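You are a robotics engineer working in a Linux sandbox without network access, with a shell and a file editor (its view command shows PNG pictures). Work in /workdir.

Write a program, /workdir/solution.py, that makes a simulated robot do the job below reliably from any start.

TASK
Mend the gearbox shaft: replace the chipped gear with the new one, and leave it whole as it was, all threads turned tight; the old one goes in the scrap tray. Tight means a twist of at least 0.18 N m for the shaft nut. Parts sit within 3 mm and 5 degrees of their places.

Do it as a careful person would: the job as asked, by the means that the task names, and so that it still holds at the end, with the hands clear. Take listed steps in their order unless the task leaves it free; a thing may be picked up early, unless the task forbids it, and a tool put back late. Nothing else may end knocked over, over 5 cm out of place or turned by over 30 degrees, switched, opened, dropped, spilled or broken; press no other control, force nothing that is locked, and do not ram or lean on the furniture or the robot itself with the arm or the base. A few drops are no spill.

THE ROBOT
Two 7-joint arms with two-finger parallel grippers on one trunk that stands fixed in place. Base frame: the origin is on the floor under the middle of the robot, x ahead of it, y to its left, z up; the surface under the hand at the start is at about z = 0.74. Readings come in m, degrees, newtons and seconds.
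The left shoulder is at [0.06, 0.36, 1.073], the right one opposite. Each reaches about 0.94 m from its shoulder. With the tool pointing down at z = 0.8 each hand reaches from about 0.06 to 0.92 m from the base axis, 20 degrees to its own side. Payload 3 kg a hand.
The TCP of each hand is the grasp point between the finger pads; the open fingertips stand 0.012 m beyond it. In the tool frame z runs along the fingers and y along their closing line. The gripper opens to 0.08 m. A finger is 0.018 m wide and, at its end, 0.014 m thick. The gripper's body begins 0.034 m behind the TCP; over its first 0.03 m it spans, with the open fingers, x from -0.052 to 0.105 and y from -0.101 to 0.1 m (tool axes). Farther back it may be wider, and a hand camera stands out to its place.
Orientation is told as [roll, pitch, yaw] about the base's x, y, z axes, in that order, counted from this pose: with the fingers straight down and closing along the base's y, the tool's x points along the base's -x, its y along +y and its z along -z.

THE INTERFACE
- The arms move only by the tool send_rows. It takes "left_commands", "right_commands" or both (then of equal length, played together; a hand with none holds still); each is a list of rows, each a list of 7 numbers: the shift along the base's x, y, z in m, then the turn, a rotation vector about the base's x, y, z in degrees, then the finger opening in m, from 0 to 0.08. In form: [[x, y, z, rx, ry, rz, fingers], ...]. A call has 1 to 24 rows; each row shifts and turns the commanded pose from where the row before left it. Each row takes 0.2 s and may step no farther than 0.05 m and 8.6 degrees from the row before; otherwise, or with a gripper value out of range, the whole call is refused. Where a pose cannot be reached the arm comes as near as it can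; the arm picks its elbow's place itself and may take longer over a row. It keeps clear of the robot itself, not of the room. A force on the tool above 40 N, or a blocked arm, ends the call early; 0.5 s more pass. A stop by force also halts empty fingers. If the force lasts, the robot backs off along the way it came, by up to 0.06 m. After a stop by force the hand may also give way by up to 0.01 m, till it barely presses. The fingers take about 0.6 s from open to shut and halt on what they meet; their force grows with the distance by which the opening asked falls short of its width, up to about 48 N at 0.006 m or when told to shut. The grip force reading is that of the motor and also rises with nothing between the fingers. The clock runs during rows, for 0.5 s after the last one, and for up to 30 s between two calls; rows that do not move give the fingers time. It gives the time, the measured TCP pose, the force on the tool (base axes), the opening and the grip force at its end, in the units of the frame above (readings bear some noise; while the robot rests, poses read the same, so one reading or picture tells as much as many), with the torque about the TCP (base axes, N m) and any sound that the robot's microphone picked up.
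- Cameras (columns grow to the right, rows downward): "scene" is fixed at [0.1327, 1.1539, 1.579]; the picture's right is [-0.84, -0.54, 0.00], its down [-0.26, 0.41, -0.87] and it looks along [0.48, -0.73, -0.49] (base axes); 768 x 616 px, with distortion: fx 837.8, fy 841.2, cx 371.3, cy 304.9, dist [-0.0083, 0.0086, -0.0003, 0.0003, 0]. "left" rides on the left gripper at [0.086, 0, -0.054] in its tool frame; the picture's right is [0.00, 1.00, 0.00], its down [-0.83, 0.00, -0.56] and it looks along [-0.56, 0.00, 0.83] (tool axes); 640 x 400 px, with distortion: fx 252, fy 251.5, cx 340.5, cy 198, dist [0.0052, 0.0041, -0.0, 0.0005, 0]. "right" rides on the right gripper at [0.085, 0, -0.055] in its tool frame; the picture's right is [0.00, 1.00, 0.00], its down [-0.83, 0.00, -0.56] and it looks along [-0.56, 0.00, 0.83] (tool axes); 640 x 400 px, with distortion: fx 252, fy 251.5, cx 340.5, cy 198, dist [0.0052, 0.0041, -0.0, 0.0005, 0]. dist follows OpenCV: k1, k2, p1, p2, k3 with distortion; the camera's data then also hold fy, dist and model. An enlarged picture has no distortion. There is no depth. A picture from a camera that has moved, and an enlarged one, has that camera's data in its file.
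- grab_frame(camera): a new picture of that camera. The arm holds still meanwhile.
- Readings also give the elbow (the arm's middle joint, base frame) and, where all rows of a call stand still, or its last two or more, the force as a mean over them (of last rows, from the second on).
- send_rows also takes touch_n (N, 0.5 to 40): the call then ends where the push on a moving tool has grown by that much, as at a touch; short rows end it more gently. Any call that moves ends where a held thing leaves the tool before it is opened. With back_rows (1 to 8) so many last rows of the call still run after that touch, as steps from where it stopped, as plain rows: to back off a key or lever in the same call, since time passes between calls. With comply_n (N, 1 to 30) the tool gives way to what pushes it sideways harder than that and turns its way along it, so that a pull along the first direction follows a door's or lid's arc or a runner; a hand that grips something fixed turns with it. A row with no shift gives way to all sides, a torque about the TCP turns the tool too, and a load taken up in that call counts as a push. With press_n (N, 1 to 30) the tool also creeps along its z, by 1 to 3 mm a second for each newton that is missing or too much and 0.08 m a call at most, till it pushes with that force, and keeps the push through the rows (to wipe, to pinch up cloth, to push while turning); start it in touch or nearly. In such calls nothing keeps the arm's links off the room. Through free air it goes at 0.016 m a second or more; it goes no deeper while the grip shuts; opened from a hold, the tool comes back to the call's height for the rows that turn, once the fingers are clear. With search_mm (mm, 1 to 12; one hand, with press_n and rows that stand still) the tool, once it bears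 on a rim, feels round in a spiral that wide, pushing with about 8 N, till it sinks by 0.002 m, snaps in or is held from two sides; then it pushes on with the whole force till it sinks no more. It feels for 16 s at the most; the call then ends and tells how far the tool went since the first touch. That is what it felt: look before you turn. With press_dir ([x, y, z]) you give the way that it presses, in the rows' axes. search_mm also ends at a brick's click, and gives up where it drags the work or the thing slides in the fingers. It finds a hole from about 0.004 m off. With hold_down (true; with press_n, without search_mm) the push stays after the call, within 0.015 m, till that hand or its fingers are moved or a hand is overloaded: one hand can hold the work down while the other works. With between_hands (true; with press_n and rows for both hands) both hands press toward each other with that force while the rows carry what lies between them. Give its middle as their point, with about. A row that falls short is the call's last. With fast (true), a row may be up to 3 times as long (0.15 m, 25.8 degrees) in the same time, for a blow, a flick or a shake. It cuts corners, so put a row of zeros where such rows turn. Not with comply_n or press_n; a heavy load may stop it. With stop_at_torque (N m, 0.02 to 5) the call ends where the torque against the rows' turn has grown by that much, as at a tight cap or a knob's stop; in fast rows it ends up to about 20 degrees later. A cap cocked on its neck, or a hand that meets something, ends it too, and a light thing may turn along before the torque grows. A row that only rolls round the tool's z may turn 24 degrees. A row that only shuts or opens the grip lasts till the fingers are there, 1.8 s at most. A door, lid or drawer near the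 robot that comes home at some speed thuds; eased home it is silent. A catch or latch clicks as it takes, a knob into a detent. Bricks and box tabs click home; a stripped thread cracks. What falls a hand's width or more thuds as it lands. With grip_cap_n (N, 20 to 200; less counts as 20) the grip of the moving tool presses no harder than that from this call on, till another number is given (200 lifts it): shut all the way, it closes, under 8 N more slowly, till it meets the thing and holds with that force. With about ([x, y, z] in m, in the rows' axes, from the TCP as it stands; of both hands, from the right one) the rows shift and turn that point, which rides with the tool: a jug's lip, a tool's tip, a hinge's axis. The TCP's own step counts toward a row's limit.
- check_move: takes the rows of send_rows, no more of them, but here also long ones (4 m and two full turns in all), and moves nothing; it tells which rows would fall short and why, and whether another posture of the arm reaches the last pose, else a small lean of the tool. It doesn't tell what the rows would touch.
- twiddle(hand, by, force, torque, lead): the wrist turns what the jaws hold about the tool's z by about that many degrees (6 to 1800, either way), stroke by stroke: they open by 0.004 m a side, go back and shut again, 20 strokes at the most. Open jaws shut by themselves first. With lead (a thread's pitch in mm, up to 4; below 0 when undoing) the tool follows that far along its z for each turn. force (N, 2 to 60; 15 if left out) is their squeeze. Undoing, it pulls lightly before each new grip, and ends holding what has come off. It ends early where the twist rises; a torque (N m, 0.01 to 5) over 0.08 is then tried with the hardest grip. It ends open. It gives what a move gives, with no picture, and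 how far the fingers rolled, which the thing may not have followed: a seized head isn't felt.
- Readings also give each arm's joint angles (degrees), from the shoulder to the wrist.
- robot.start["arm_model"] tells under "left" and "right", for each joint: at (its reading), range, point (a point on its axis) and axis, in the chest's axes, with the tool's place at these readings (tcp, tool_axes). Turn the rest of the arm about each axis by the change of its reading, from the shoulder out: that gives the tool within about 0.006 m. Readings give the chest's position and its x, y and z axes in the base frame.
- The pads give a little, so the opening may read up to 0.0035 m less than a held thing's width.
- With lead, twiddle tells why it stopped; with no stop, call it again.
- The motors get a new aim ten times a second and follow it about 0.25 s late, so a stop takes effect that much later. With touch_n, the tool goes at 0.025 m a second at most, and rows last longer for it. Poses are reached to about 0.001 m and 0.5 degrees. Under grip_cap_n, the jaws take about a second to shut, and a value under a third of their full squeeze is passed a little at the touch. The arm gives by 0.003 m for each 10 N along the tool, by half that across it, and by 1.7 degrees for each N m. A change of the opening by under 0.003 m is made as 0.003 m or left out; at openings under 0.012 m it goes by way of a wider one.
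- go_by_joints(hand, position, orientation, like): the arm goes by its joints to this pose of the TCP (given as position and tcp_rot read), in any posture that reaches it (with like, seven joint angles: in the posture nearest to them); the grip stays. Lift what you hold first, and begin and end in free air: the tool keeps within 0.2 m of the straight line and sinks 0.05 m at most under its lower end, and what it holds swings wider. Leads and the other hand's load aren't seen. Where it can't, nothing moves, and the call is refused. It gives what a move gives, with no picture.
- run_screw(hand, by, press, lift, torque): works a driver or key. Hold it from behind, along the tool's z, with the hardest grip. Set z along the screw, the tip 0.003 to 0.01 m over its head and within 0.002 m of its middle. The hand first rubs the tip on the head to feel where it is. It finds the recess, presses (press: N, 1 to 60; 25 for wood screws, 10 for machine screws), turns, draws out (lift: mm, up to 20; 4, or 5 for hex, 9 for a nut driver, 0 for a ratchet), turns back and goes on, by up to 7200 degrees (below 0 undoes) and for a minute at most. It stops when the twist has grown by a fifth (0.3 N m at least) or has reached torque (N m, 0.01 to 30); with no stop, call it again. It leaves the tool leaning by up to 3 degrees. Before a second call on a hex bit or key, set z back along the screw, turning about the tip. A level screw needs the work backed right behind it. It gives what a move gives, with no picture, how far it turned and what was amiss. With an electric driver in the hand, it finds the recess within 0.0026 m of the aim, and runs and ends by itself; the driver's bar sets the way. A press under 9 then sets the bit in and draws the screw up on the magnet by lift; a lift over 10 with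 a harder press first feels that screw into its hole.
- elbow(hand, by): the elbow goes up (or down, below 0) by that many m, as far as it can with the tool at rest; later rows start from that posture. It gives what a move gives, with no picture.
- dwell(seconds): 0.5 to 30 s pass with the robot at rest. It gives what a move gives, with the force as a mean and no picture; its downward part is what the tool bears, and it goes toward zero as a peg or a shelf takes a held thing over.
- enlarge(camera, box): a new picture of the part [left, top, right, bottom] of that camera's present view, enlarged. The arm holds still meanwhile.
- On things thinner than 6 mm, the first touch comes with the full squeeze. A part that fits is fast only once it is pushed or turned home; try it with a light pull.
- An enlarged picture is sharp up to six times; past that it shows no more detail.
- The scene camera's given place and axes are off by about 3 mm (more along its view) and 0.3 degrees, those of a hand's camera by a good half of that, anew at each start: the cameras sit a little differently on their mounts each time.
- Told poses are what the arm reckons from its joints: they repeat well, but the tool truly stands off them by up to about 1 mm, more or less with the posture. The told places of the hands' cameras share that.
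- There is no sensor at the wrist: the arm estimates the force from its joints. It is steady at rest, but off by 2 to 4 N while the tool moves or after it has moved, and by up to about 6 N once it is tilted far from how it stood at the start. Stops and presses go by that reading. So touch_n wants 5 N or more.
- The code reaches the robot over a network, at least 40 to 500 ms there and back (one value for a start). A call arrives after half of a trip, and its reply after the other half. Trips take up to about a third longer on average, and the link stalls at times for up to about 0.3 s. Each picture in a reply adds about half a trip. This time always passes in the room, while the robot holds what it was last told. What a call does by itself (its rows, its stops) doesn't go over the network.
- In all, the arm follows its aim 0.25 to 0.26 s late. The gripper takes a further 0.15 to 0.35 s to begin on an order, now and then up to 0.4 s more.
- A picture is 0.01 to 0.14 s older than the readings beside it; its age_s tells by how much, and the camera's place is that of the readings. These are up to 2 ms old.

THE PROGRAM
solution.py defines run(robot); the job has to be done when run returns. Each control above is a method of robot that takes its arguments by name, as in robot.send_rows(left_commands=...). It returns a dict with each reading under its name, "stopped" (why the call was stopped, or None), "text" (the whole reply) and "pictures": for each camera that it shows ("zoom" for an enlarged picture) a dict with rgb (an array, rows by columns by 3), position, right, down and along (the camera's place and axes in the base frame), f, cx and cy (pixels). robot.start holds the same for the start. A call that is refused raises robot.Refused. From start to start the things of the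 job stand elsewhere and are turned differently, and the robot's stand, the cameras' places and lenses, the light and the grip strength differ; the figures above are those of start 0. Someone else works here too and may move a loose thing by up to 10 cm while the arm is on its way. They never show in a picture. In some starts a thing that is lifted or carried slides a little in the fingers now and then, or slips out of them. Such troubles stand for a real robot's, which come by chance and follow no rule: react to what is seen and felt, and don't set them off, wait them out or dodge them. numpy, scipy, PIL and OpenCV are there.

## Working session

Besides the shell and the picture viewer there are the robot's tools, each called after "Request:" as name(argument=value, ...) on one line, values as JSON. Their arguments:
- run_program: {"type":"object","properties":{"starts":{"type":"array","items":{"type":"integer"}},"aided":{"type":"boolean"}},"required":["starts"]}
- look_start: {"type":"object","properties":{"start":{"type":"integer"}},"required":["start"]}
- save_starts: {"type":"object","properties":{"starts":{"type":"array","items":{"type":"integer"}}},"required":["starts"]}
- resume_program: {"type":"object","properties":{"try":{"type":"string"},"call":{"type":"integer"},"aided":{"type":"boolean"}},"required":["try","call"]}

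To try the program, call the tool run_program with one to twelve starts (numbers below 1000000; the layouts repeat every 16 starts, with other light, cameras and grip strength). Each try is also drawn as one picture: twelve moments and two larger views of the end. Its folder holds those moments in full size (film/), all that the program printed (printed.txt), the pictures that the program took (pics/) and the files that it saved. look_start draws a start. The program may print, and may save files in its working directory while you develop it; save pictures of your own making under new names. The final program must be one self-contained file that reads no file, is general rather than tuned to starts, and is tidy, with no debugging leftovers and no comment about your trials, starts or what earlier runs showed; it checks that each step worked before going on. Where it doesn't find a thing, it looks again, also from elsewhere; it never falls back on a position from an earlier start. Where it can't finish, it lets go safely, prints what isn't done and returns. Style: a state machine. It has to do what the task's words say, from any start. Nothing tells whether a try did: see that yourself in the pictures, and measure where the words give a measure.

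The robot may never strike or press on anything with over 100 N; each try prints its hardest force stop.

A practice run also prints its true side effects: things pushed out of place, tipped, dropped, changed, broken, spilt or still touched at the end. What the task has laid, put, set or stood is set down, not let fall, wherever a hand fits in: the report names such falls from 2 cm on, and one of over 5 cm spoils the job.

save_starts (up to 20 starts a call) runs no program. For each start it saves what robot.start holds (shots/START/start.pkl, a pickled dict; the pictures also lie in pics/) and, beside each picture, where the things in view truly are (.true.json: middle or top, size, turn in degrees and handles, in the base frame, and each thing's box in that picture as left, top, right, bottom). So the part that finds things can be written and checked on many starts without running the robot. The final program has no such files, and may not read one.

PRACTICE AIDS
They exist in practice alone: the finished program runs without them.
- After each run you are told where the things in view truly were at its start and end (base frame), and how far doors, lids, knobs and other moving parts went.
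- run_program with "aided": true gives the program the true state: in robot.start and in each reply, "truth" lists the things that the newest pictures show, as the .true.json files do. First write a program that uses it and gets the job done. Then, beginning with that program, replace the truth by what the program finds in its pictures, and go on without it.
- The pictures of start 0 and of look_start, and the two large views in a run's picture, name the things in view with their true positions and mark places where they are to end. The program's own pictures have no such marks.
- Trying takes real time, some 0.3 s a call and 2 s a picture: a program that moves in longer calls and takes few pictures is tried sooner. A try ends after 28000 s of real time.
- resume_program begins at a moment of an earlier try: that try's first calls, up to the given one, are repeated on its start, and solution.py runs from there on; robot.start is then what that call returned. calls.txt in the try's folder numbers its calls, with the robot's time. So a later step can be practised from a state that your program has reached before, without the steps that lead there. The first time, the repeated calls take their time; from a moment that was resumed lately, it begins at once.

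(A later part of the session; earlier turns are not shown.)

```bash
cd /workdir && cat src/22_fit.py src/24_table.py
```

```text
def tones(rgb):
    """How red, brassy, blue and light each pixel is."""
    r, g, b = np.moveaxis((rgb + 3) / (rgb.sum(-1, keepdims=True) + 9), -1, 0)
    return np.stack([r - g, g - b, b - r, 0.25 * np.log(rgb.mean(-1) + 10)], -1)


@dataclass
class Sighting:
    """Where the middle of a part's top was seen, its turn, and the share of its rims that showed."""
    top: np.ndarray
    yaw: float = 0.0
    lean: float = 0.0       # about the line between the fingers that hold it
    support: float = 0.0
    weakest: float = 0.0    # the same share for the rim that showed least


def outline(rims, top, yaw, lean, eye):
    """Points round each rim as seen from the eye, and their outward normals; lean is a rotation matrix."""
    points, normals = [], []
    for rim in rims:
        angles = np.arange(56) * 180 / (rim.teeth or 28)
        skew = wrap(angles, 60) * rim.hexagon
        radius = rim.radius / np.cos(np.radians(skew)) - 0.00277 * bool(rim.teeth) * (np.arange(56) % 2)
        normal = heading(yaw + angles - skew)
        point = heading(yaw + angles) * radius[:, None] - rim.below * UP
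        wall_shows = rim.wall * ((eye - top - point) * normal).sum(-1) > 0
        points.append(point - abs(rim.wall) * wall_shows[:, None] * UP)
        normals.append(normal)
    return top + np.array(points) @ lean.T, np.array(normals)


def match_outline(view, rims, top, span, yaws, hinge, avoid):
    """The best place for the rims within a span of the given top, at its height."""
    step = 0.0005
    inner, outer = int(span / step), int(0.05 / step)
    half = (inner + outer) * step
    plane = grid(top - half, top + half + step / 2, step, top[2])
    centres = plane[outer:-outer, outer:-outer]
    rgb, seen = view.sample(plane)
    plan = cv2.GaussianBlur(tones(rgb), (0, 0), 1.2)
    slope = np.stack(np.gradient(plan, axis=(0, 1)), -1) * seen[..., None, None]
    slope = np.concatenate([slope, np.take_along_axis(slope, norm(slope).argmax(2)[..., None, None], 2)], 2)
    slope = np.moveaxis(slope / (norm(slope)[..., None] + 0.008), 2, 0).copy()
    best = Sighting(top, support=-1.0)
    for yaw, lean in itertools.product(yaws, (0.0, -4.0, 4.0, -8.0, 8.0) if np.any(hinge) else (0.0,)):
        points, normals = outline(rims, top, yaw, turn(hinge, lean), view.eye)
        cells = np.clip(np.rint((view.onto(points, top[2]) - top)[..., :2] / step).astype(int) + outer, 0, 2 * outer)
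        score = np.zeros((2 * inner + 1, 2 * inner + 1))
        for rim, rim_cells, rim_normals in zip(rims, cells[:, ::2], normals[:, ::2]):
            for (i, j), normal in zip(rim_cells, rim_normals):
                rise = slope[rim.tone, i:i + 2 * inner + 1, j:j + 2 * inner + 1] @ np.float32(normal[:2])
                score += rise * rim.sign if rim.sign else abs(rise)
        for place in avoid:
            score[norm(centres - view.onto(place, top[2])) < 0.02] = 0
        if score.max() > best.support:
            best = Sighting(centres.reshape(-1, 3)[score.argmax()], yaw, lean, score.max())
    return best


def edge_marks(view, rims, points, normals, reach):
    """The sharpest fitting edge within reach of each point, and whether it is a distinct one."""
    offsets = np.arange(-reach - 0.0004, reach + 0.00041, 0.00005)
    marks, distinct = [], []
    for rim, point, normal in zip(rims, points, normals):
        rgb, seen = view.sample(point[:, None] + offsets[:, None] * normal[:, None])
        rise = ndimage.gaussian_filter1d(tones(rgb), 3, axis=1, order=1)[:, 8:-8]
        rise = np.dstack([rise, abs(rise).max(2)])[..., rim.tone]
        rise = rise * rim.sign if rim.sign else abs(rise)
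        marks.append(point + offsets[8 + rise.argmax(1), None] * normal)
        distinct.append((rise.max(1) > 0.003) & seen.all(1))
    return np.array(marks), np.array(distinct)


def refine_outline(view, rims, found, hinge):
    """Fit the rims closely to the edges in the picture."""
    def placed(state):
        yaw = state[3] if rims[-1].hexagon else found.yaw
        points, normals = outline(rims, state[:3], yaw, turn(hinge, state[4]), view.eye)
        return points + normals * state[5] * vague, normals

    def misses(state, marks, distinct, before):
        points, normals = placed(state)
        gaps = ((view.onto(marks, points[..., 2:]) - points) * normals).sum(-1)
        return np.r_[1000 * (gaps * distinct).ravel(), 0.03 * (state - before) / scales]

    vague, scales = np.array([[[rim.vague]] for rim in rims]), np.array([0.001, 0.001, 0.001, 1, 1, 0.0002])
    state = np.r_[found.top, found.yaw, found.lean, 0.0]
    for reach in (0.0012, 0.0008, 0.0006):
        marks, distinct = edge_marks(view, rims, *placed(state), reach)
        result = optimize.least_squares(misses, state, args=(marks, distinct, state), loss="cauchy",
                                        f_scale=250 * reach, x_scale=scales, max_nfev=30)
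        state = result.x
    shown = (distinct & (abs(result.fun[:distinct.size]).reshape(distinct.shape) < 0.3)).mean(1)
    return Sighting(state[:3], state[3], state[4], shown.mean(), shown.min())


def fit_outline(view, rims, top, span=0.01, heights=(0.0,), yaw=None, hinge=(0, 0, 0), avoid=()):
    """Find a part near the given top, at about one of the heights from it. It is level, or leans about the hinge."""
    repeats = 6 if rims[-1].hexagon else rims[-1].teeth
    yaws = np.arange(8) * 45 / repeats if repeats else [0.0]
    matches = [match_outline(view, rims, top + height * UP, span, yaws if yaw is None else [yaw], hinge, avoid)
               for height in heights]
    return max((refine_outline(view, rims, found, hinge) for found in matches), key=lambda seen: seen.support)


def is_red(plan):
    return (plan[..., RED] > 0.1) & (plan[..., BRASS] < 0.2 * plan[..., RED])


def is_orange(plan):
    return (plan[..., RED] > 0.08) & (plan[..., BRASS] > 0.25 * plan[..., RED])


def is_rusty(view, top):
    """Whether a gear has the chipped gear's brown face."""
    return np.median(view.plan(circles(top, (0.0145, 0.0235)))[..., RED]) > 0.035


def is_drawing(view, top):
    """Whether a find has neither table nor tray round it, like the figures in the leaflet."""
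    plan = view.plan(circles(top, (0.036, 0.038)))
    return ((plan[..., BLUE] > 0.09) | is_red(plan)).mean() < 0.15


def hub_yaw(view, top):
    """The turn of the hub, from its three dark keys."""
    rgb, _ = view.sample(circles(top - 0.003 * UP, np.linspace(0.0218, 0.0235, 5), 0.5))
    light = tones(rgb)[..., LIGHT].mean(1)
    dip = ndimage.uniform_filter1d(light, 60, mode="wrap") - ndimage.uniform_filter1d(light, 29, mode="wrap")
    return 0.5 * dip.reshape(3, -1).sum(0).argmax()


def patches(mask):
    """The connected parts of a mask, the largest first."""
    labels, _ = ndimage.label(ndimage.binary_opening(ndimage.binary_closing(mask, iterations=2)))
    return [labels == label for label in 1 + np.argsort(-np.bincount(labels.ravel())[1:])[:6]]


def corners_of(points):
    """The smallest rectangle round level points."""
    return np.c_[cv2.boxPoints(cv2.minAreaRect(np.float32(points[:, :2]))), np.full(4, points[0, 2])]


def find_plate(view, shaft):
    """The corners of the shaft's orange foot plate, if the picture shows it."""
    points = grid(shaft - 0.08, shaft + 0.08, 0.002, TABLE + 0.008)
    cells = is_orange(view.plan(points)) & (norm((points - shaft)[..., :2]) < 0.08)
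    return corners_of(points[cells]) if cells.sum() > 300 else None


def find_tray(view, near):
    """The corners of the red tray's rim, if the picture shows it."""
    points = grid(near - 0.4, near + 0.4, 0.002, TABLE + 0.03)
    for cells in patches(is_red(view.plan(points))):
        corners = corners_of(points[cells])
        if cells.sum() > 1500 and all(0.1 < side < 0.17 for side in norm(np.diff(corners, axis=0))):
            return corners
    return None


def find_stray(view, table, near, width, posts):
    """The outline's corners of a thing of that width, on the table or in the tray, that is none of the posts."""
    points = grid(near - 0.13, near + 0.13, 0.001, TABLE + width / 2)
    plan = view.plan(points)
    blue = plan[..., BLUE] >= min(0.09, plan[..., BLUE].max())
    ground = blue & (plan[..., LIGHT] > np.median(plan[blue, LIGHT]) - 0.2) | (plan[..., RED] > 0.22)
    known = np.uint8(table.margin(view.onto(points, TABLE).reshape(-1, 3)) < 0.005).reshape(blue.shape)
    for x, y, radius, top in posts:
        ends = (view.onto(np.array([[x, y, TABLE], [x, y, top]]), points[0, 0, 2]) - points[0, 0]) / 0.001
        cv2.line(known, *ends[:, 1::-1].astype(int).tolist(), 1, int(2200 * radius) + 8)
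    for cells in patches(~ground & (known == 0)):
        corners = corners_of(points[cells])
        short, long = sorted(norm(np.diff(corners[:3], axis=0)))
        if 0.85 < long / width < 1.3 and short > 0.005 and abs(points[cells] - near)[:, :2].max() < 0.125:
            return corners
    return None


class Table:
    """A plan of the table top, from several pictures."""
    STEP = 0.005

    def __init__(self, views):
        self.points = grid(*WORKSPACE, self.STEP, TABLE)
        plans = np.array([view.plan(self.points) for view in views])
        blue = (plans[..., BLUE] > 0.1) & (plans[..., LIGHT] > 1.03)
        labels, _ = ndimage.label(ndimage.binary_opening(blue.sum(0) >= 2, iterations=2))
        self.bare = labels == np.bincount(labels[labels > 0], minlength=2)[1:].argmax() + 1
        self.orange = is_orange(plans).sum(0) / np.maximum(plans.any(-1).sum(0), 1)

    def plates(self):
        """The likeliest places of the shaft's orange foot plate."""
        near, wide = (ndimage.uniform_filter(self.bare * 1.0, n) * n * n for n in (27, 39))
        score = ndimage.uniform_filter(self.orange, 23) * (wide - near)
        for _ in range(3):
            best = self.points.reshape(-1, 3)[score.argmax()]
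            score[norm(self.points - best) < 0.08] = 0
            yield best

    def clear(self, centre, radius):
        """Take a thing off the plan that is known by itself; the table's edge stays where it is."""
        hull = cv2.fillConvexPoly(np.zeros(self.bare.shape), cv2.convexHull(np.argwhere(self.bare.T)), 1)
        self.bare |= (norm((self.points - centre)[..., :2]) < radius) & (hull > 0)

    def block(self, centre, radius):
        self.bare &= norm((self.points - centre)[..., :2]) > radius

    def margin(self, places):
        """How far the bare table extends round each of the places."""
        extent = ndimage.distance_transform_edt(self.bare) * self.STEP
        return ndimage.map_coordinates(extent, (places - self.points[0, 0])[:, :2].T / self.STEP, order=1)

    def posts(self):
        """What else stands on the table, such as the leaflet, taken to rise steeply from its outline."""
        hidden = ~self.bare & np.maximum.accumulate(self.bare, axis=0)
        depth = ndimage.distance_transform_edt(hidden)[::3, ::3] * self.STEP
        edge = (depth > 0.006) & (depth < 0.13)
        return [(x, y, 0.008, TABLE + 2.2 * d) for (x, y, _), d in zip(self.points[::3, ::3][edge], depth[edge])]
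```

```bash
cd /workdir && cat src/30_kin.py src/35_arm.py
```

```text
# ---------------------------------------------------------------------------------- planning

class Kinematics:
    """One arm's joints and the room that its links take, for many poses at once."""

    def __init__(self, start, hand):
        model, chest = start["arm_model"][hand], np.array(start["chest position"])
        self.side = 1 if hand == "left" else -1
        self.zero = np.array(model["at"])
        self.low, self.high = np.array(model["range"]).T + [[3], [-3]]
        self.low[3] = 38    # the elbow stays a little bent
        self.points = np.array(model["point"]) + chest
        self.axes = np.array(model["axis"]) / norm(np.array(model["axis"]))[:, None]
        self.tcp, self.tool = np.array(model["tcp"]) + chest, np.array(model["tool_axes"]).T
        self.shoulder = self.points[0]
        self.links, self.centres, self.radii = (np.array(column) for column in zip(*self.hull()))

    def hull(self):
        """Balls that cover forearm, wrist and gripper body: link, centre, radius."""
        wrist, along = self.points[5], self.tool[:, 2]
        inward = -self.side * self.axes[5]
        back = self.axes[4] * np.sign(self.axes[4] @ (self.points[3] - wrist))
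        last = self.tcp - 0.207 * along
        balls = [(3, self.points[3], 0.1), (5, wrist, 0.055), (5, (wrist + last) / 2, 0.055),
                 (5, last + 0.012 * along, 0.052), (5, last - 0.035 * along, 0.052)]
        balls += [(4, wrist + a * inward + b * back, r) for a, b, r in (
            (0.05, 0, 0.056), (0.08, 0, 0.053), (0.085, 0.05, 0.04), (0.08, 0.1, 0.036),
            (0.06, 0.15, 0.04), (0.02, 0.2, 0.06), (0, 0.26, 0.06))]
        body = [((0, 0, -0.125), 0.046), ((0, 0, -0.155), 0.046), ((0, 0.07, -0.125), 0.024),
                ((0, -0.07, -0.125), 0.024), ((0.093, 0, -0.064), 0.021), ((0.06, 0, -0.078), 0.012),
                ((-0.039, 0, -0.066), 0.019), ((-0.039, 0, -0.085), 0.019)]
        body += [((0, y, -0.053), 0.0195) for y in np.linspace(-0.085, 0.085, 9)]
        body += [((0, y, -0.08), 0.025) for y in np.linspace(-0.08, 0.08, 7)]
        return balls + [(6, self.tcp + self.tool @ centre, r) for centre, r in body]

    def bearing(self, position):
        return bearing_of(position - self.shoulder)

    def reach(self, position):
        return norm((position - self.shoulder)[..., :2])

    def frames(self, joints):
        """How each link is turned and shifted from where the model has it."""
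        turns, shifts = [np.tile(np.eye(3), (len(joints), 1, 1))], [np.zeros((len(joints), 3))]
        for point, axis, angle in zip(self.points, self.axes, (joints - self.zero).T):
            step = turn(axis, angle)
            shifts.append(shifts[-1] + np.einsum("nij,nj->ni", turns[-1], point - step @ point))
            turns.append(turns[-1] @ step)
        return np.stack(turns[1:], 1), np.stack(shifts[1:], 1)

    def solve(self, positions, attitudes, joints):
        """Postures near the given ones for these poses, and which poses are reached."""
        for _ in range(25):
            turns, shifts = self.frames(joints)
            tcp = turns[:, 6] @ self.tcp + shifts[:, 6]
            twist = Rotation.from_matrix(attitudes @ (turns[:, 6] @ self.tool).transpose(0, 2, 1)).as_rotvec()
            error = np.c_[positions - tcp, 0.2 * twist]
            axes = np.einsum("nkij,kj->nki", turns, self.axes)
            levers = tcp[:, None] - np.einsum("nkij,kj->nki", turns, self.points) - shifts
            jacobian = np.concatenate([np.cross(axes, levers), 0.2 * axes], 2)
            for _ in range(2):
                damped = jacobian.transpose(0, 2, 1) @ jacobian + 1e-4 * np.eye(6)
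                step = np.degrees(jacobian @ np.linalg.solve(damped, error[..., None]))[..., 0]
                at_end = (joints <= self.low) & (step < 0) | (joints >= self.high) & (step > 0)
                jacobian = jacobian * ~at_end[..., None]
            step *= 15 / np.maximum(abs(step).max(1, keepdims=True), 15)
            joints = np.clip(joints + step, self.low, self.high)
        return joints, norm(error) < 0.0005

    def room(self, positions, azimuths, tilts, opening, posts):
        """For each pose, the least gap to the posts (x, y, radius, top); -1 where it is out of reach."""
        attitudes, bearings = attitude(azimuths, tilts), self.bearing(positions)
        seeds = np.tile([0.0, 60, 0, 80, 0, 20, 0], (len(positions), 1))
        seeds[:, 0], seeds[:, 6] = -self.side * bearings, self.side * (azimuths - bearings) - 180
        fingers = np.array([(0, side * (opening / 2 + out), z, r) for side in (1, -1) for out, z, r in (
            (0.006, 0.003, 0.01), (0.01, -0.012, 0.012), (0.014, -0.026, 0.014))])
        gap = self.gap(positions[:, None] + fingers[:, :3] @ attitudes.transpose(0, 2, 1), fingers[:, 3], posts)
        joints, reached = self.solve(positions, attitudes, seeds)
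        # The arm eases its last joint away from its end by swinging the elbow, so allow for both.
        eased = joints + np.clip(-152 - joints[:, 6:], 0, 25) * [0.2, 0, -0.5, 0, -0.9, 0, 1]
        for posture in joints, self.solve(positions, attitudes, eased)[0]:
            turns, shifts = self.frames(posture)
            balls = np.einsum("nkij,kj->nki", turns[:, self.links], self.centres) + shifts[:, self.links]
            gap = np.minimum(gap, self.gap(balls, self.radii, posts))
            gap = np.minimum(gap, (balls[..., 2] - self.radii - TABLE)[:, self.links < 6].min(1))
        return np.where(reached, gap, -1.0)

    @staticmethod
    def gap(balls, radii, posts):
        least = np.full(len(balls), 1.0)
        for x, y, radius, top in posts:
            aside = np.maximum(np.hypot(balls[..., 0] - x, balls[..., 1] - y) - radius, 0)
            least = np.minimum(least, (np.hypot(aside, np.maximum(balls[..., 2] - top, 0)) - radii).min(1))
        return least


# ------------------------------------------------------------------------------------ moving

class Setback(Exception):
    """A step did not work."""


class Arm:
    """One arm with its camera. Its aim is a position, an azimuth and a tilt; see attitude()."""
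    CRUISE = TABLE + 0.2    # what the hand holds passes over the shaft
    SWING = 35.0            # keeps the tilted tool out of line with the forearm

    def __init__(self, robot, hand):
        self.robot, self.hand = robot, hand
        self.model = Kinematics(robot.start, hand)
        self.side = self.model.side
        self.read(robot.start)
        self.aim, self.aim_axes = self.position, self.axes
        self.azimuth, self.tilt, self.jaws = 180.0 * self.side, 0.0, 0.08
        self.lens = View(robot.start["pictures"][hand])
        self.mount = self.axes.T @ (self.lens.eye - self.position), self.axes.T @ self.lens.axes
        self.mount_error = np.zeros(3)
        self.home = at_height(self.model.shoulder + 0.63 * heading(5.0 * self.side), TABLE + 0.36)

    def read(self, reply):
        self.position = np.array(reply[f"{self.hand}_position"])
        self.axes = Rotation.from_euler("xyz", reply[f"{self.hand}_tcp_rot"], degrees=True).as_matrix() @ FINGERS_DOWN
        self.force = np.array(reply[f"{self.hand}_ft_force"])
        self.twist = reply[f"{self.hand}_wrist_torque"][2]
        self.opening = reply[f"{self.hand}_opening"]
        self.joints = reply[f"{self.hand}_joint angles"]

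    def follow(self, path, **options):
        """Play waypoints (position, azimuth, tilt, jaws), one a row. False if the robot stopped short."""
        for first in range(0, len(path), 24):
            rows, leg = [], path[first:first + 24]
            for position, azimuth, tilt, jaws in leg:
                axes = attitude(azimuth, tilt)
                rotation = Rotation.from_matrix(axes @ self.aim_axes.T).as_rotvec(degrees=True)
                rows.append([float(v) for v in (*(position - self.aim), *rotation, min(jaws, 0.08))])
                self.aim, self.aim_axes = position, axes
            reply = self.robot.send_rows(**{f"{self.hand}_commands": rows}, **options)
            self.read(reply)
            _, self.azimuth, self.tilt, self.jaws = leg[-1]
            if reply["stopped"] or "out of reach" in reply["text"]:
                self.take_stand(leg[len(leg) // 2][1])
                return False
        return True

    def take_stand(self, rough_azimuth):
        """Count the next row from where the tool has really got to."""
        self.aim = self.position
        if self.askew():
            self.azimuth = rough_azimuth + wrap(bearing_of(self.axes[:, 0]) - rough_azimuth)
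            self.tilt, self.aim_axes = np.degrees(np.arcsin(self.axes[2, 0])), self.axes

    def askew(self):
        return np.abs(self.axes - self.aim_axes).max() > 0.017

    def arc(self, start, end, step=0.035):
        """The waypoints from one to another, on an arc about the shoulder."""
        first, last = (np.r_[self.model.bearing(p), self.model.reach(p), p[2], a, t] for p, a, t, _ in (start, end))
        count = int(max(norm(end[0] - start[0]) / step, norm((last - first)[3:]) / 7)) + 1
        return [(at_height(self.model.shoulder + reach * heading(bearing), z), azimuth, tilt, end[3])
                for bearing, reach, z, azimuth, tilt in np.linspace(first, last, count + 1)[1:]]

    @property
    def waypoint(self):
        return self.aim, self.azimuth, self.tilt, self.jaws

    def move(self, position=None, azimuth=None, tilt=None, jaws=None, step=0.035, **options):
        goal = [now if new is None else new for now, new in zip(self.waypoint, (position, azimuth, tilt, jaws))]
        return self.follow(self.arc(self.waypoint, goal, step), **options)

    def to_height(self, z, **options):
        return self.move(at_height(self.aim, z), **options)

    def travel(self, position, azimuth, tilt, jaws=None):
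        """Rise clear of everything and go to the position, or to cruising height above it."""
        goal = at_height(position, max(position[2], self.CRUISE))
        if self.aim[2] < self.CRUISE - 0.015 and not self.to_height(self.CRUISE):
            raise Setback("the hand could not rise")
        for _ in range(2):
            if tilt > self.tilt + 5 and abs(azimuth - self.azimuth) > 100:     # it would lean backward on the way
                self.move(azimuth=azimuth + 60 * np.sign(self.azimuth - azimuth))
            if self.move(goal, azimuth, tilt, jaws) and abs(self.joints[2]) < 100:
                return self.settle(goal, 0.0025)
            self.unwind()
        raise Setback("the arm stopped on its way")

    def unwind(self):
        """Go home by the joints, into the plain posture."""
        self.to_height(self.home[2])
        like = [-5.0 * self.side, 13.0, 0.0, 100.0, 0.0, 67.0, -135.0]
        self.read(self.robot.go_by_joints(hand=self.hand, position=self.home.tolist(), like=like,
                                          orientation=[0.0, 0.0, -130.0 * self.side]))
        self.take_stand(50.0 * self.side)

    def feel_down(self, z, force=8, step=0.003):
        """Sink to the height or until something holds the tool up; returns how far above it that is."""
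        stop = None
        while not self.to_height(z, step=step, touch_n=force):
            if self.position[2] < z + 0.006 or stop is not None and stop - self.position[2] < 0.001:
                break
            stop = self.position[2]
        return self.position[2] - z

    def settle(self, place, tolerance=0.0008):
        """In free air, take out what the tool still stands off the place."""
        azimuth, tilt = self.azimuth, self.tilt
        if norm(place - self.position) > tolerance or self.askew():
            self.take_stand(azimuth)
            self.move(place, azimuth, tilt)

    def is_held_back(self, shift):
        """Try a small shift, there and back, to feel whether what the hand holds is caught."""
        before = self.position
        self.move(self.aim + shift)
        went = (self.position - before) @ shift / (shift @ shift)
        self.move(self.aim - shift)
        return went < 0.7

    def let_go(self, jaws):
        """Open the fingers, after taking off any push up or down."""
        easy = at_height(self.aim, self.position[2])
        self.follow([(easy, self.azimuth, self.tilt, opening) for opening in (self.jaws, jaws)])

    def roll(self, angle, rise, jaws):
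        """Waypoints that set the jaws and then turn the upright tool about itself."""
        shares = np.linspace(0, 1, int(abs(angle) / 22) + 2)
        return [(self.aim + share * rise * UP, self.azimuth + share * angle, 0.0, jaws) for share in shares]

    def facing(self, point, swing=SWING):
        """The azimuth at that swing from the line between the shoulder and the point."""
        return self.model.bearing(point) + swing * self.side

    def rest(self):
        if norm(self.aim - self.home) > 0.01:
            self.travel(self.home, 50.0 * self.side, 0.0)

    def overlook(self, point):
        """Bring the camera high above a point of the table; it looks straight down at all but the nearest."""
        bearing, distance = self.model.bearing(point), self.model.reach(point)
        reach = np.interp(distance, (0.55, 0.72, 0.82), (0.63, 0.68, 0.78))
        tilt = np.interp(distance, (0.4, 0.72), (0.0, 34.0))
        place = at_height(self.model.shoulder + reach * heading(bearing), TABLE + 0.32)
        self.travel(place, self.facing(point, 10), tilt, 0.08)

    def frame(self):
        self.lens = View(self.robot.grab_frame(camera=self.hand)["pictures"][self.hand], self.axes @ self.mount_error)
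        return self.lens

    def look(self, centre, radius):
        """An enlarged picture of a level circle."""
        lens = copy.copy(self.lens)
        lens.eye, lens.axes = self.position + self.axes @ (self.mount[0] + self.mount_error), self.axes @ self.mount[1]
        pixels = lens.project(centre + radius * heading(np.arange(0, 360, 15.0)))
        low = np.clip(pixels.min(0), 0, lens.size - 60)
        high = np.clip(pixels.max(0), low + 50, lens.size)
        reply = self.robot.enlarge(camera=self.hand, box=[int(v) for v in (*low, *high)])
        return View(reply["pictures"]["zoom"], self.axes @ self.mount_error, lens.gain)
```

```bash
cd /workdir && sed -n 1,350p src/40_job.py
```

```text
# ----------------------------------------------------------------------------------- the job

LEAN = 42.0             # the gripper's body passes beside the shaft at this tilt
TILTS = tuple(np.arange(0.0, 49, 3.0))
TIPPING = 52.0, -34.0, -22.0    # tilts at which a part is taken, stood on edge, and laid over
PITCH = 0.0015
BARE_SEAT = 0.069       # height of what stays on the shaft
SAFE_GAP = 0.011
SPACING = 0.105         # between parts on the table
PATIENCE = 20           # setbacks
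TIGHT = 0.35            # N m, well over the 0.18 asked for, as the reading is rough


@dataclass
class Grip:
    arm: Arm
    azimuth: float
    tilt: float
    offset: np.ndarray      # from the middle of the part's top to the TCP
    merit: float = 0.0


class Job:
    """Each state is a method that does one step, checks it, and returns the name of the next state."""
    STATES = ("survey", "sight", "choose", "search", "unscrew", "pull_off", "park", "scrap", "fetch", "drag",
              "lay_flat", "slide_on", "press", "screw", "recover", "give_up", "finish")

    def __init__(self, robot):
        self.robot = robot
        self.arms = [Arm(robot, "left"), Arm(robot, "right")]
        self.main = None        # the arm that works at the shaft
        self.parts = make_parts()
        self.nut, self.bearing, self.hub, self.small, self.spacer, self.old, self.new = self.parts
        self.part = None        # the one that the present state deals with
        self.held = None        # its Grip, while it is in a hand
        self.table = self.tray = self.shaft = self.plate = self.spline_yaw = None
        self.tight = False
        self.setbacks = 0

    def run(self):
        state = "survey"
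        while state:
            try:
                state = getattr(self, state)()
            except (Setback, self.robot.Refused) as trouble:
                print(f"{state}: {trouble}")
                self.setbacks += 1
                hopeless = self.setbacks > PATIENCE + 3 or self.main is None
                state = {"give_up": "finish", "finish": None}.get(state, "give_up" if hopeless else "recover")
        self.report()

    def report(self):
        undone = [f"the {p.name} is not in its place" for p in self.parts
                  if p is not self.old and (p.top is None or not self.seated(p))]
        undone += ["the chipped gear is not seen in the scrap tray"] * (self.old.place != "tray")
        undone += ["the nut has not been tightened"] * (not self.tight)
        print("Not done: " + "; ".join(undone) if undone else "Done")

    # ---- what is where

    def seat(self, part):
        return at_height(self.shaft, TABLE + part.seat)

    def seated(self, part):
        return part.place == "shaft" and part.top[2] - self.seat(part)[2] < 0.002

    def stack_top(self):
        """The top of what is on the shaft under the present part."""
        tops = [p.top[2] for p in self.parts if p.place == "shaft" and p is not self.part]
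        return at_height(self.shaft, max(tops + [TABLE + BARE_SEAT]))

    @property
    def work_azimuth(self):
        return self.main.facing(self.shaft)

    @property
    def work_tilt(self):
        return 0.0 if self.part in (self.nut, self.bearing) else LEAN

    def posts(self):
        """Everything that stands in the way of the present part, as upright cylinders."""
        x, y, _ = self.shaft
        posts = [(x, y, r, TABLE + h) for r, h in ((0.008, 0.163), (0.012, 0.147), (0.03, 0.069), (0.036, 0.049))]
        a, b, c, d = 0.85 * self.plate + 0.15 * self.plate.mean(0)
        posts += [(*p[:2], 0.012, p[2]) for row in np.linspace(np.linspace(a, b, 7), np.linspace(d, c, 7), 7) for p in row]
        posts += [(*p.top[:2], p.width / 2, p.top[2]) for p in self.parts
                  if p is not self.part and p.place in ("shaft", "table", "tray")]
        for a, b in zip(self.tray, np.roll(self.tray, 1, axis=0)):
            posts += [(*p[:2], 0.004, p[2]) for p in np.linspace(a, b, 12)]
        return posts + self.table.posts()

    def use(self, arm):
        for other in self.arms:
            if other is not arm:
                other.rest()
        return arm

    def overlook(self, point):
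        near = self.main and self.main.model.reach(point) < 0.87
        arm = self.use(self.main if near else min(self.arms, key=lambda a: a.model.reach(point)))
        arm.overlook(point)
        return arm

    def tiles(self, first):
        """Places from which the whole table is seen closely, beginning with the given one."""
        rest = grid((0.66, -0.6), (0.9, 0.81), 0.2, TABLE).reshape(-1, 3)
        rest = [p for p in rest if self.table.bare[norm(self.table.points - p) < 0.08].any()]
        return [at_height(first, TABLE)] + sorted(rest, key=lambda p: norm(p - first))

    def locate_tray(self, near):
        for tile in self.tiles(near):
            corners = find_tray(self.overlook(tile).frame(), tile)
            if corners is not None and norm((corners.mean(0) - tile)[:2]) > 0.04:
                corners = find_tray(self.overlook(corners.mean(0)).frame(), tile)
            if corners is not None:
                self.tray = corners
                return
        raise Setback("the scrap tray is not to be seen")

    def note(self, view, seen):
        """Record a sighting of the present part."""
        self.part.top = seen.top
        self.part.yaw = hub_yaw(view, seen.top) if self.part is self.hub else seen.yaw

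    def look_at_shaft(self):
        """See the height and turn of the present part, one of the upper ones on the shaft."""
        arm, part = self.use(self.main), self.part
        arm.travel(self.shaft - 0.022 * heading(self.work_azimuth), self.work_azimuth, LEAN, 0.08)
        top = at_height(self.shaft, part.top[2])
        view = arm.look(top, 0.05)
        seen = fit_outline(view, part.rims, top, 0.005, (0.0, -0.005, 0.005))
        if seen.support < 0.4:
            raise Setback(f"the {part.name} is not seen on the shaft")
        self.note(view, seen)

    def feel_shaft(self):
        """Sink the fingertips beside the shaft onto the stack; True if the present part is on it."""
        arm, part = self.use(self.main), self.part
        under = self.stack_top()[2]
        arm.travel(self.shaft - 0.004 * heading(self.work_azimuth), self.work_azimuth, LEAN,
                   0.022 if part is self.nut else 0.028)
        rise = arm.feel_down(under + 0.015 - 0.003) - 0.003
        arm.to_height(arm.CRUISE, step=0.015)
        if rise > 0.005:
            part.place, part.top = "shaft", at_height(self.shaft, under + rise)
        return rise > 0.005

    def look_on_table(self, arm, near):
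        """Look closely for the present part near that place, lying level on the table or on something."""
        part, view = self.part, arm.look(near, 0.055)
        doubt, found = 0.025 * (view.eye[2] - near[2]), []
        for pose, rims in part.looks.items():
            seen = fit_outline(view, rims, near, 0.02, (0.0, doubt, -doubt))
            raised = seen.top[2] - TABLE - part.height
            if seen.support > 0.4 and seen.weakest > 0.15 and -0.003 - doubt < raised < 0.035:
                if raised < 0.001 + doubt / 2:
                    seen.top = view.onto(seen.top, TABLE + part.height)
                found.append((seen.support + seen.weakest - 100 * abs(raised), pose, seen))
        if not found or is_drawing(view, found[0][2].top):
            return False
        _, pose, seen = max(found, key=lambda f: f[0] + (part is self.small and f[1] == "flat"))
        if part in (self.old, self.new) and is_rusty(view, seen.top) != (part is self.old):
            return False
        part.pose = pose
        self.note(view, seen)
        return True

    def look_round(self, tile):
        """Look for the present part within a hand's length of that place, however it lies."""
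        part, arm, near = self.part, self.overlook(tile), tile + (self.part.height + 0.01) * UP
        view = arm.look(near, 0.155)
        tried = [self.stack_top()] + [p.top for p in self.parts if p is not part and p.place != "unknown"]
        for rims in (3 * list(part.looks.values()))[:3]:
            guess = fit_outline(view, rims, near, 0.12, (-0.01, 0.0, 0.01), avoid=tried)
            tried.append(guess.top)
            if guess.support > 0.2 and self.look_on_table(arm, view.onto(guess.top, near[2])):
                return True
        corners = find_stray(view, self.table, tile, part.width, self.posts())
        if corners is None:
            return False
        near = at_height(corners.mean(0), TABLE + part.height)
        arm = self.overlook(near)
        if self.look_on_table(arm, near):
            return True
        corners = find_stray(arm.look(near, 0.08), self.table, near, part.width, self.posts())
        if corners is not None:
            across = min(np.diff(corners, axis=0), key=norm)
            part.pose = "on edge" if norm(across) < (part.width + part.height) / 2 else "leaning"
            part.top, part.yaw = at_height(corners.mean(0), TABLE + part.stature), bearing_of(across) - 90
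        return corners is not None

    def look_in_hand(self):
        """Check that the part is still held, and see how it sits in the fingers now."""
        arm, part = self.held.arm, self.part
        self.check_hold()
        view = arm.look(arm.position - self.held.offset, 0.042)
        seen = fit_outline(view, part.rims, arm.position - self.held.offset, 0.007, (0.0, 0.003, -0.003, -0.006),
                           yaw=arm.azimuth + 90 if part is self.nut else None,
                           hinge=arm.axes[:, 1] * (part in (self.nut, self.bearing)))
        if seen.support > 0.4 and abs((seen.top - arm.position) @ arm.axes[:, 1]) < 0.004:
            self.note(view, seen)
            self.held.offset = arm.position - seen.top

    def check_hold(self):
        if not -0.009 < self.held.arm.opening - self.part.width < 0.004:
            raise Setback(f"the {self.part.name} is not in the fingers")

    # ---- planning

    def best_grip(self, top, uses, phase=None, opening=None, hook=0, least=SAFE_GAP):
        """The roomiest way to have the fingers at the present part when its top is there, or None.

        uses holds pairs of an arm and its allowed tilts. phase is an azimuth to keep to, and its period.
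        With hook (1 or -1), that finger's tip is in the bore.
        """
        best, posts = None, self.posts()
        for arm, tilts in uses:
            bearing = arm.model.bearing(top)
            swings = np.arange(-20.0, 121, 10)
            if phase is not None:
                swings = np.arange((arm.side * (phase[0] - bearing) + 30) % phase[1] - 30, 290, phase[1])[:3]
            swing, tilt = (a.ravel() for a in np.meshgrid(swings, tilts))
            azimuth = bearing + arm.side * swing
            offset = self.part.grip_offset(azimuth, tilt)
            if hook:
                offset = -0.002 * UP - attitude(azimuth, tilt) @ [-0.004, hook * 0.047, 0.01]
            room = arm.model.room(top + offset, azimuth, tilt, opening or self.part.gape, posts)
            merit = np.where(room > least, np.minimum(room, 0.025) - 5e-5 * abs(swing - arm.SWING), -1)
            if phase is not None and self.part is self.hub:     # its three keys go back as they were if they can
                merit += 0.03 * ((room > least) & (abs(wrap(azimuth - phase[0], 120)) < 1))
            i = merit.argmax()
            if merit[i] > (best.merit if best else -1):
                best = Grip(arm, azimuth[i], tilt[i], offset[i], merit[i])
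        return best

    def way_out(self, grip):
        """The shift that draws the present part, hooked like that, into the open and within easy reach."""
        part, model, posts = self.part, grip.arm.model, self.posts()
        rays = circles(0.0, np.linspace(0.01, 0.07, 7), 20.0)
        ways = rays.reshape(-1, 3)
        ends, ones = at_height(part.top, TABLE) + ways, np.ones(len(ways))
        clear = model.gap(ends[:, None], part.width / 2, posts)
        room = model.room(part.top + grip.offset + ways, grip.azimuth * ones, grip.tilt * ones, 0.08, posts)
        passable = (room > 0.004) & (clear > min(0, clear[::7].max() - 0.004))
        passable = passable.reshape(rays.shape[:2]).cumprod(1).ravel()
        if not passable.any():
            raise Setback(f"the {part.name} is hemmed in")
        merit = np.minimum(clear, self.table.margin(ends) - 0.02).clip(max=0.06) - 0.3 * abs(model.reach(ends) - 0.75)
        if part.pose == "on edge":      # it is to tip over rather than roll
            merit -= abs(ways @ heading(part.yaw))
        return ways[(merit + passable).argmax()]

    def tray_grip(self, uses):
        top = at_height(self.tray.mean(0), TABLE + 0.004 + self.part.height)
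        return top, self.best_grip(top, uses, opening=self.part.width + 0.006, least=0.003)

    def final_hold(self):
        """The arm and tilt with which the present part gets to where it belongs."""
        if self.part is not self.old:
            return self.main, self.work_tilt
        _, grip = self.tray_grip([(arm, TILTS) for arm in self.arms])
        if not grip:
            raise Setback("the scrap tray is out of reach")
        return grip.arm, grip.tilt

    def free_spot(self, then, swing):
        """A place for the held part, where it can be taken up again with each arm and tilt listed in then.

        Parts that come off first go farthest, so that none is carried over another.
        """
        part, held = self.part, self.held
        spots = grid((0.5, -0.8), (1.0, 0.8), 0.015, TABLE + part.stature).reshape(-1, 3)
        spots = spots[self.table.margin(spots) > 0.06]
        others = [(p.top, SPACING) for p in self.parts if p.place == "table" or p.awry]
        for centre, distance in others + [(self.shaft, 0.15), (self.tray.mean(0), 0.145)]:
            spots = spots[norm((spots - centre)[:, :2]) > distance]
        posts = self.posts()
        for arm, tilt in [(held.arm, held.tilt), *then]:
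            if len(spots):
                azimuths, tilts = arm.facing(spots, swing), np.full(len(spots), tilt)
                places = spots + part.grip_offset(azimuths, tilts)
                spots = spots[arm.model.room(places, azimuths, tilts, part.gape, posts) > SAFE_GAP + 0.004]
        if not len(spots):
            raise Setback(f"there is no room to set the {part.name} down")
        between_arms = self.main.side * (spots - self.shaft)[:, 1] < 0
        is_gear = part in (self.old, self.new)
        unwanted = ~between_arms if is_gear else between_arms | (norm(spots - self.new.top) < 0.16)
        unwanted |= held.arm.model.reach(spots) > 0.79
        spots = spots[np.argsort(norm(spots - self.shaft) + 0.3 * unwanted)]
        for _ in range((sum(p.place == "shaft" for p in self.parts) - 1) * (self.old.place == "shaft")):
            farther = spots[norm(spots - spots[0]) > SPACING]
            spots = farther if len(farther) else spots
        return spots[0]

    # ---- handling

    def grasp(self, grip, top):
        """Sink round the present part from above and shut the fingers on it."""
        arm, part, place = grip.arm, self.part, top + grip.offset
        arm.move(at_height(place, arm.aim[2]), grip.azimuth, grip.tilt, min(arm.jaws, part.gape))
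        if arm.feel_down(place[2], step=0.005) > 0.004:
            raise Setback(f"the fingers met something above the {part.name}")
        arm.settle(place)
        arm.move(jaws=0.0)
        part.place, self.held = "hand", grip
        self.check_hold()

    def carry(self, top, azimuth):
        """Bring the held part's top to that place, keeping as low as the things on the way allow."""
        held, arm, posts = self.held, self.held.arm, self.posts()
        held.offset = turn(UP, azimuth - arm.azimuth) @ held.offset
        goal = (top + held.offset, azimuth, held.tilt, 0.0)
        way = [arm.waypoint] + arm.arc(arm.waypoint, (at_height(goal[0], arm.aim[2]), *goal[1:]), 0.025)
        levels = np.linspace(arm.CRUISE, TABLE + 0.06, 8)
        places, azimuths, tilts = (np.array(column) for column in zip(
            *((at_height(place, z), a, t) for z in levels[1:] for place, a, t, _ in way)))
        room = np.minimum(arm.model.room(places, azimuths, tilts, self.part.width, posts),
                          arm.model.gap((places - held.offset)[:, None], self.part.width / 2, posts))
        heights = levels[(room > 0.02).reshape(-1, len(way)).cumprod(0).sum(0)]
        steps = np.arange(len(way))
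        heights = (heights - 0.035 * abs(steps[:, None] - steps)).max(1)
        way = [(at_height(place, z), *rest) for (place, *rest), z in zip(way, heights)]
        arrived = arm.follow(arm.arc(arm.waypoint, way[0]) + way[1:] + arm.arc(way[-1], goal, 0.02))
        self.check_hold()
        if not arrived:
            raise Setback(f"the {self.part.name} has not got to its place")

    def set_down(self, top, azimuth, play=0.02):
        arm, part = self.held.arm, self.part
        self.carry(top + 0.035 * UP, azimuth)
        if part.rims:
            self.look_in_hand()
        goal = top + self.held.offset
        arm.settle(at_height(goal, arm.position[2]), 0.002)
        gap = arm.feel_down(goal[2] - 0.006, step=0.004) - 0.006
        self.check_hold()
        if gap > 0.006:
            self.table.block(top, 0.02)
            raise Setback(f"something is in the way under the {part.name}")
        arm.let_go(part.width + play)
        part.place, part.top, self.held = "table", top, None
        arm.to_height(arm.CRUISE)

    def set_aside(self, then=(), swing=Arm.SWING):
        spot = self.free_spot(then, swing)
        self.set_down(spot, self.held.arm.facing(spot, swing))

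    def stroke(self, way):
        """The longest turn by whole flats of the nut that the wrist has room for."""
        return way * 60 * ((way * (self.main.facing(self.shaft, 135) - self.main.azimuth) + 150) // 60)
```

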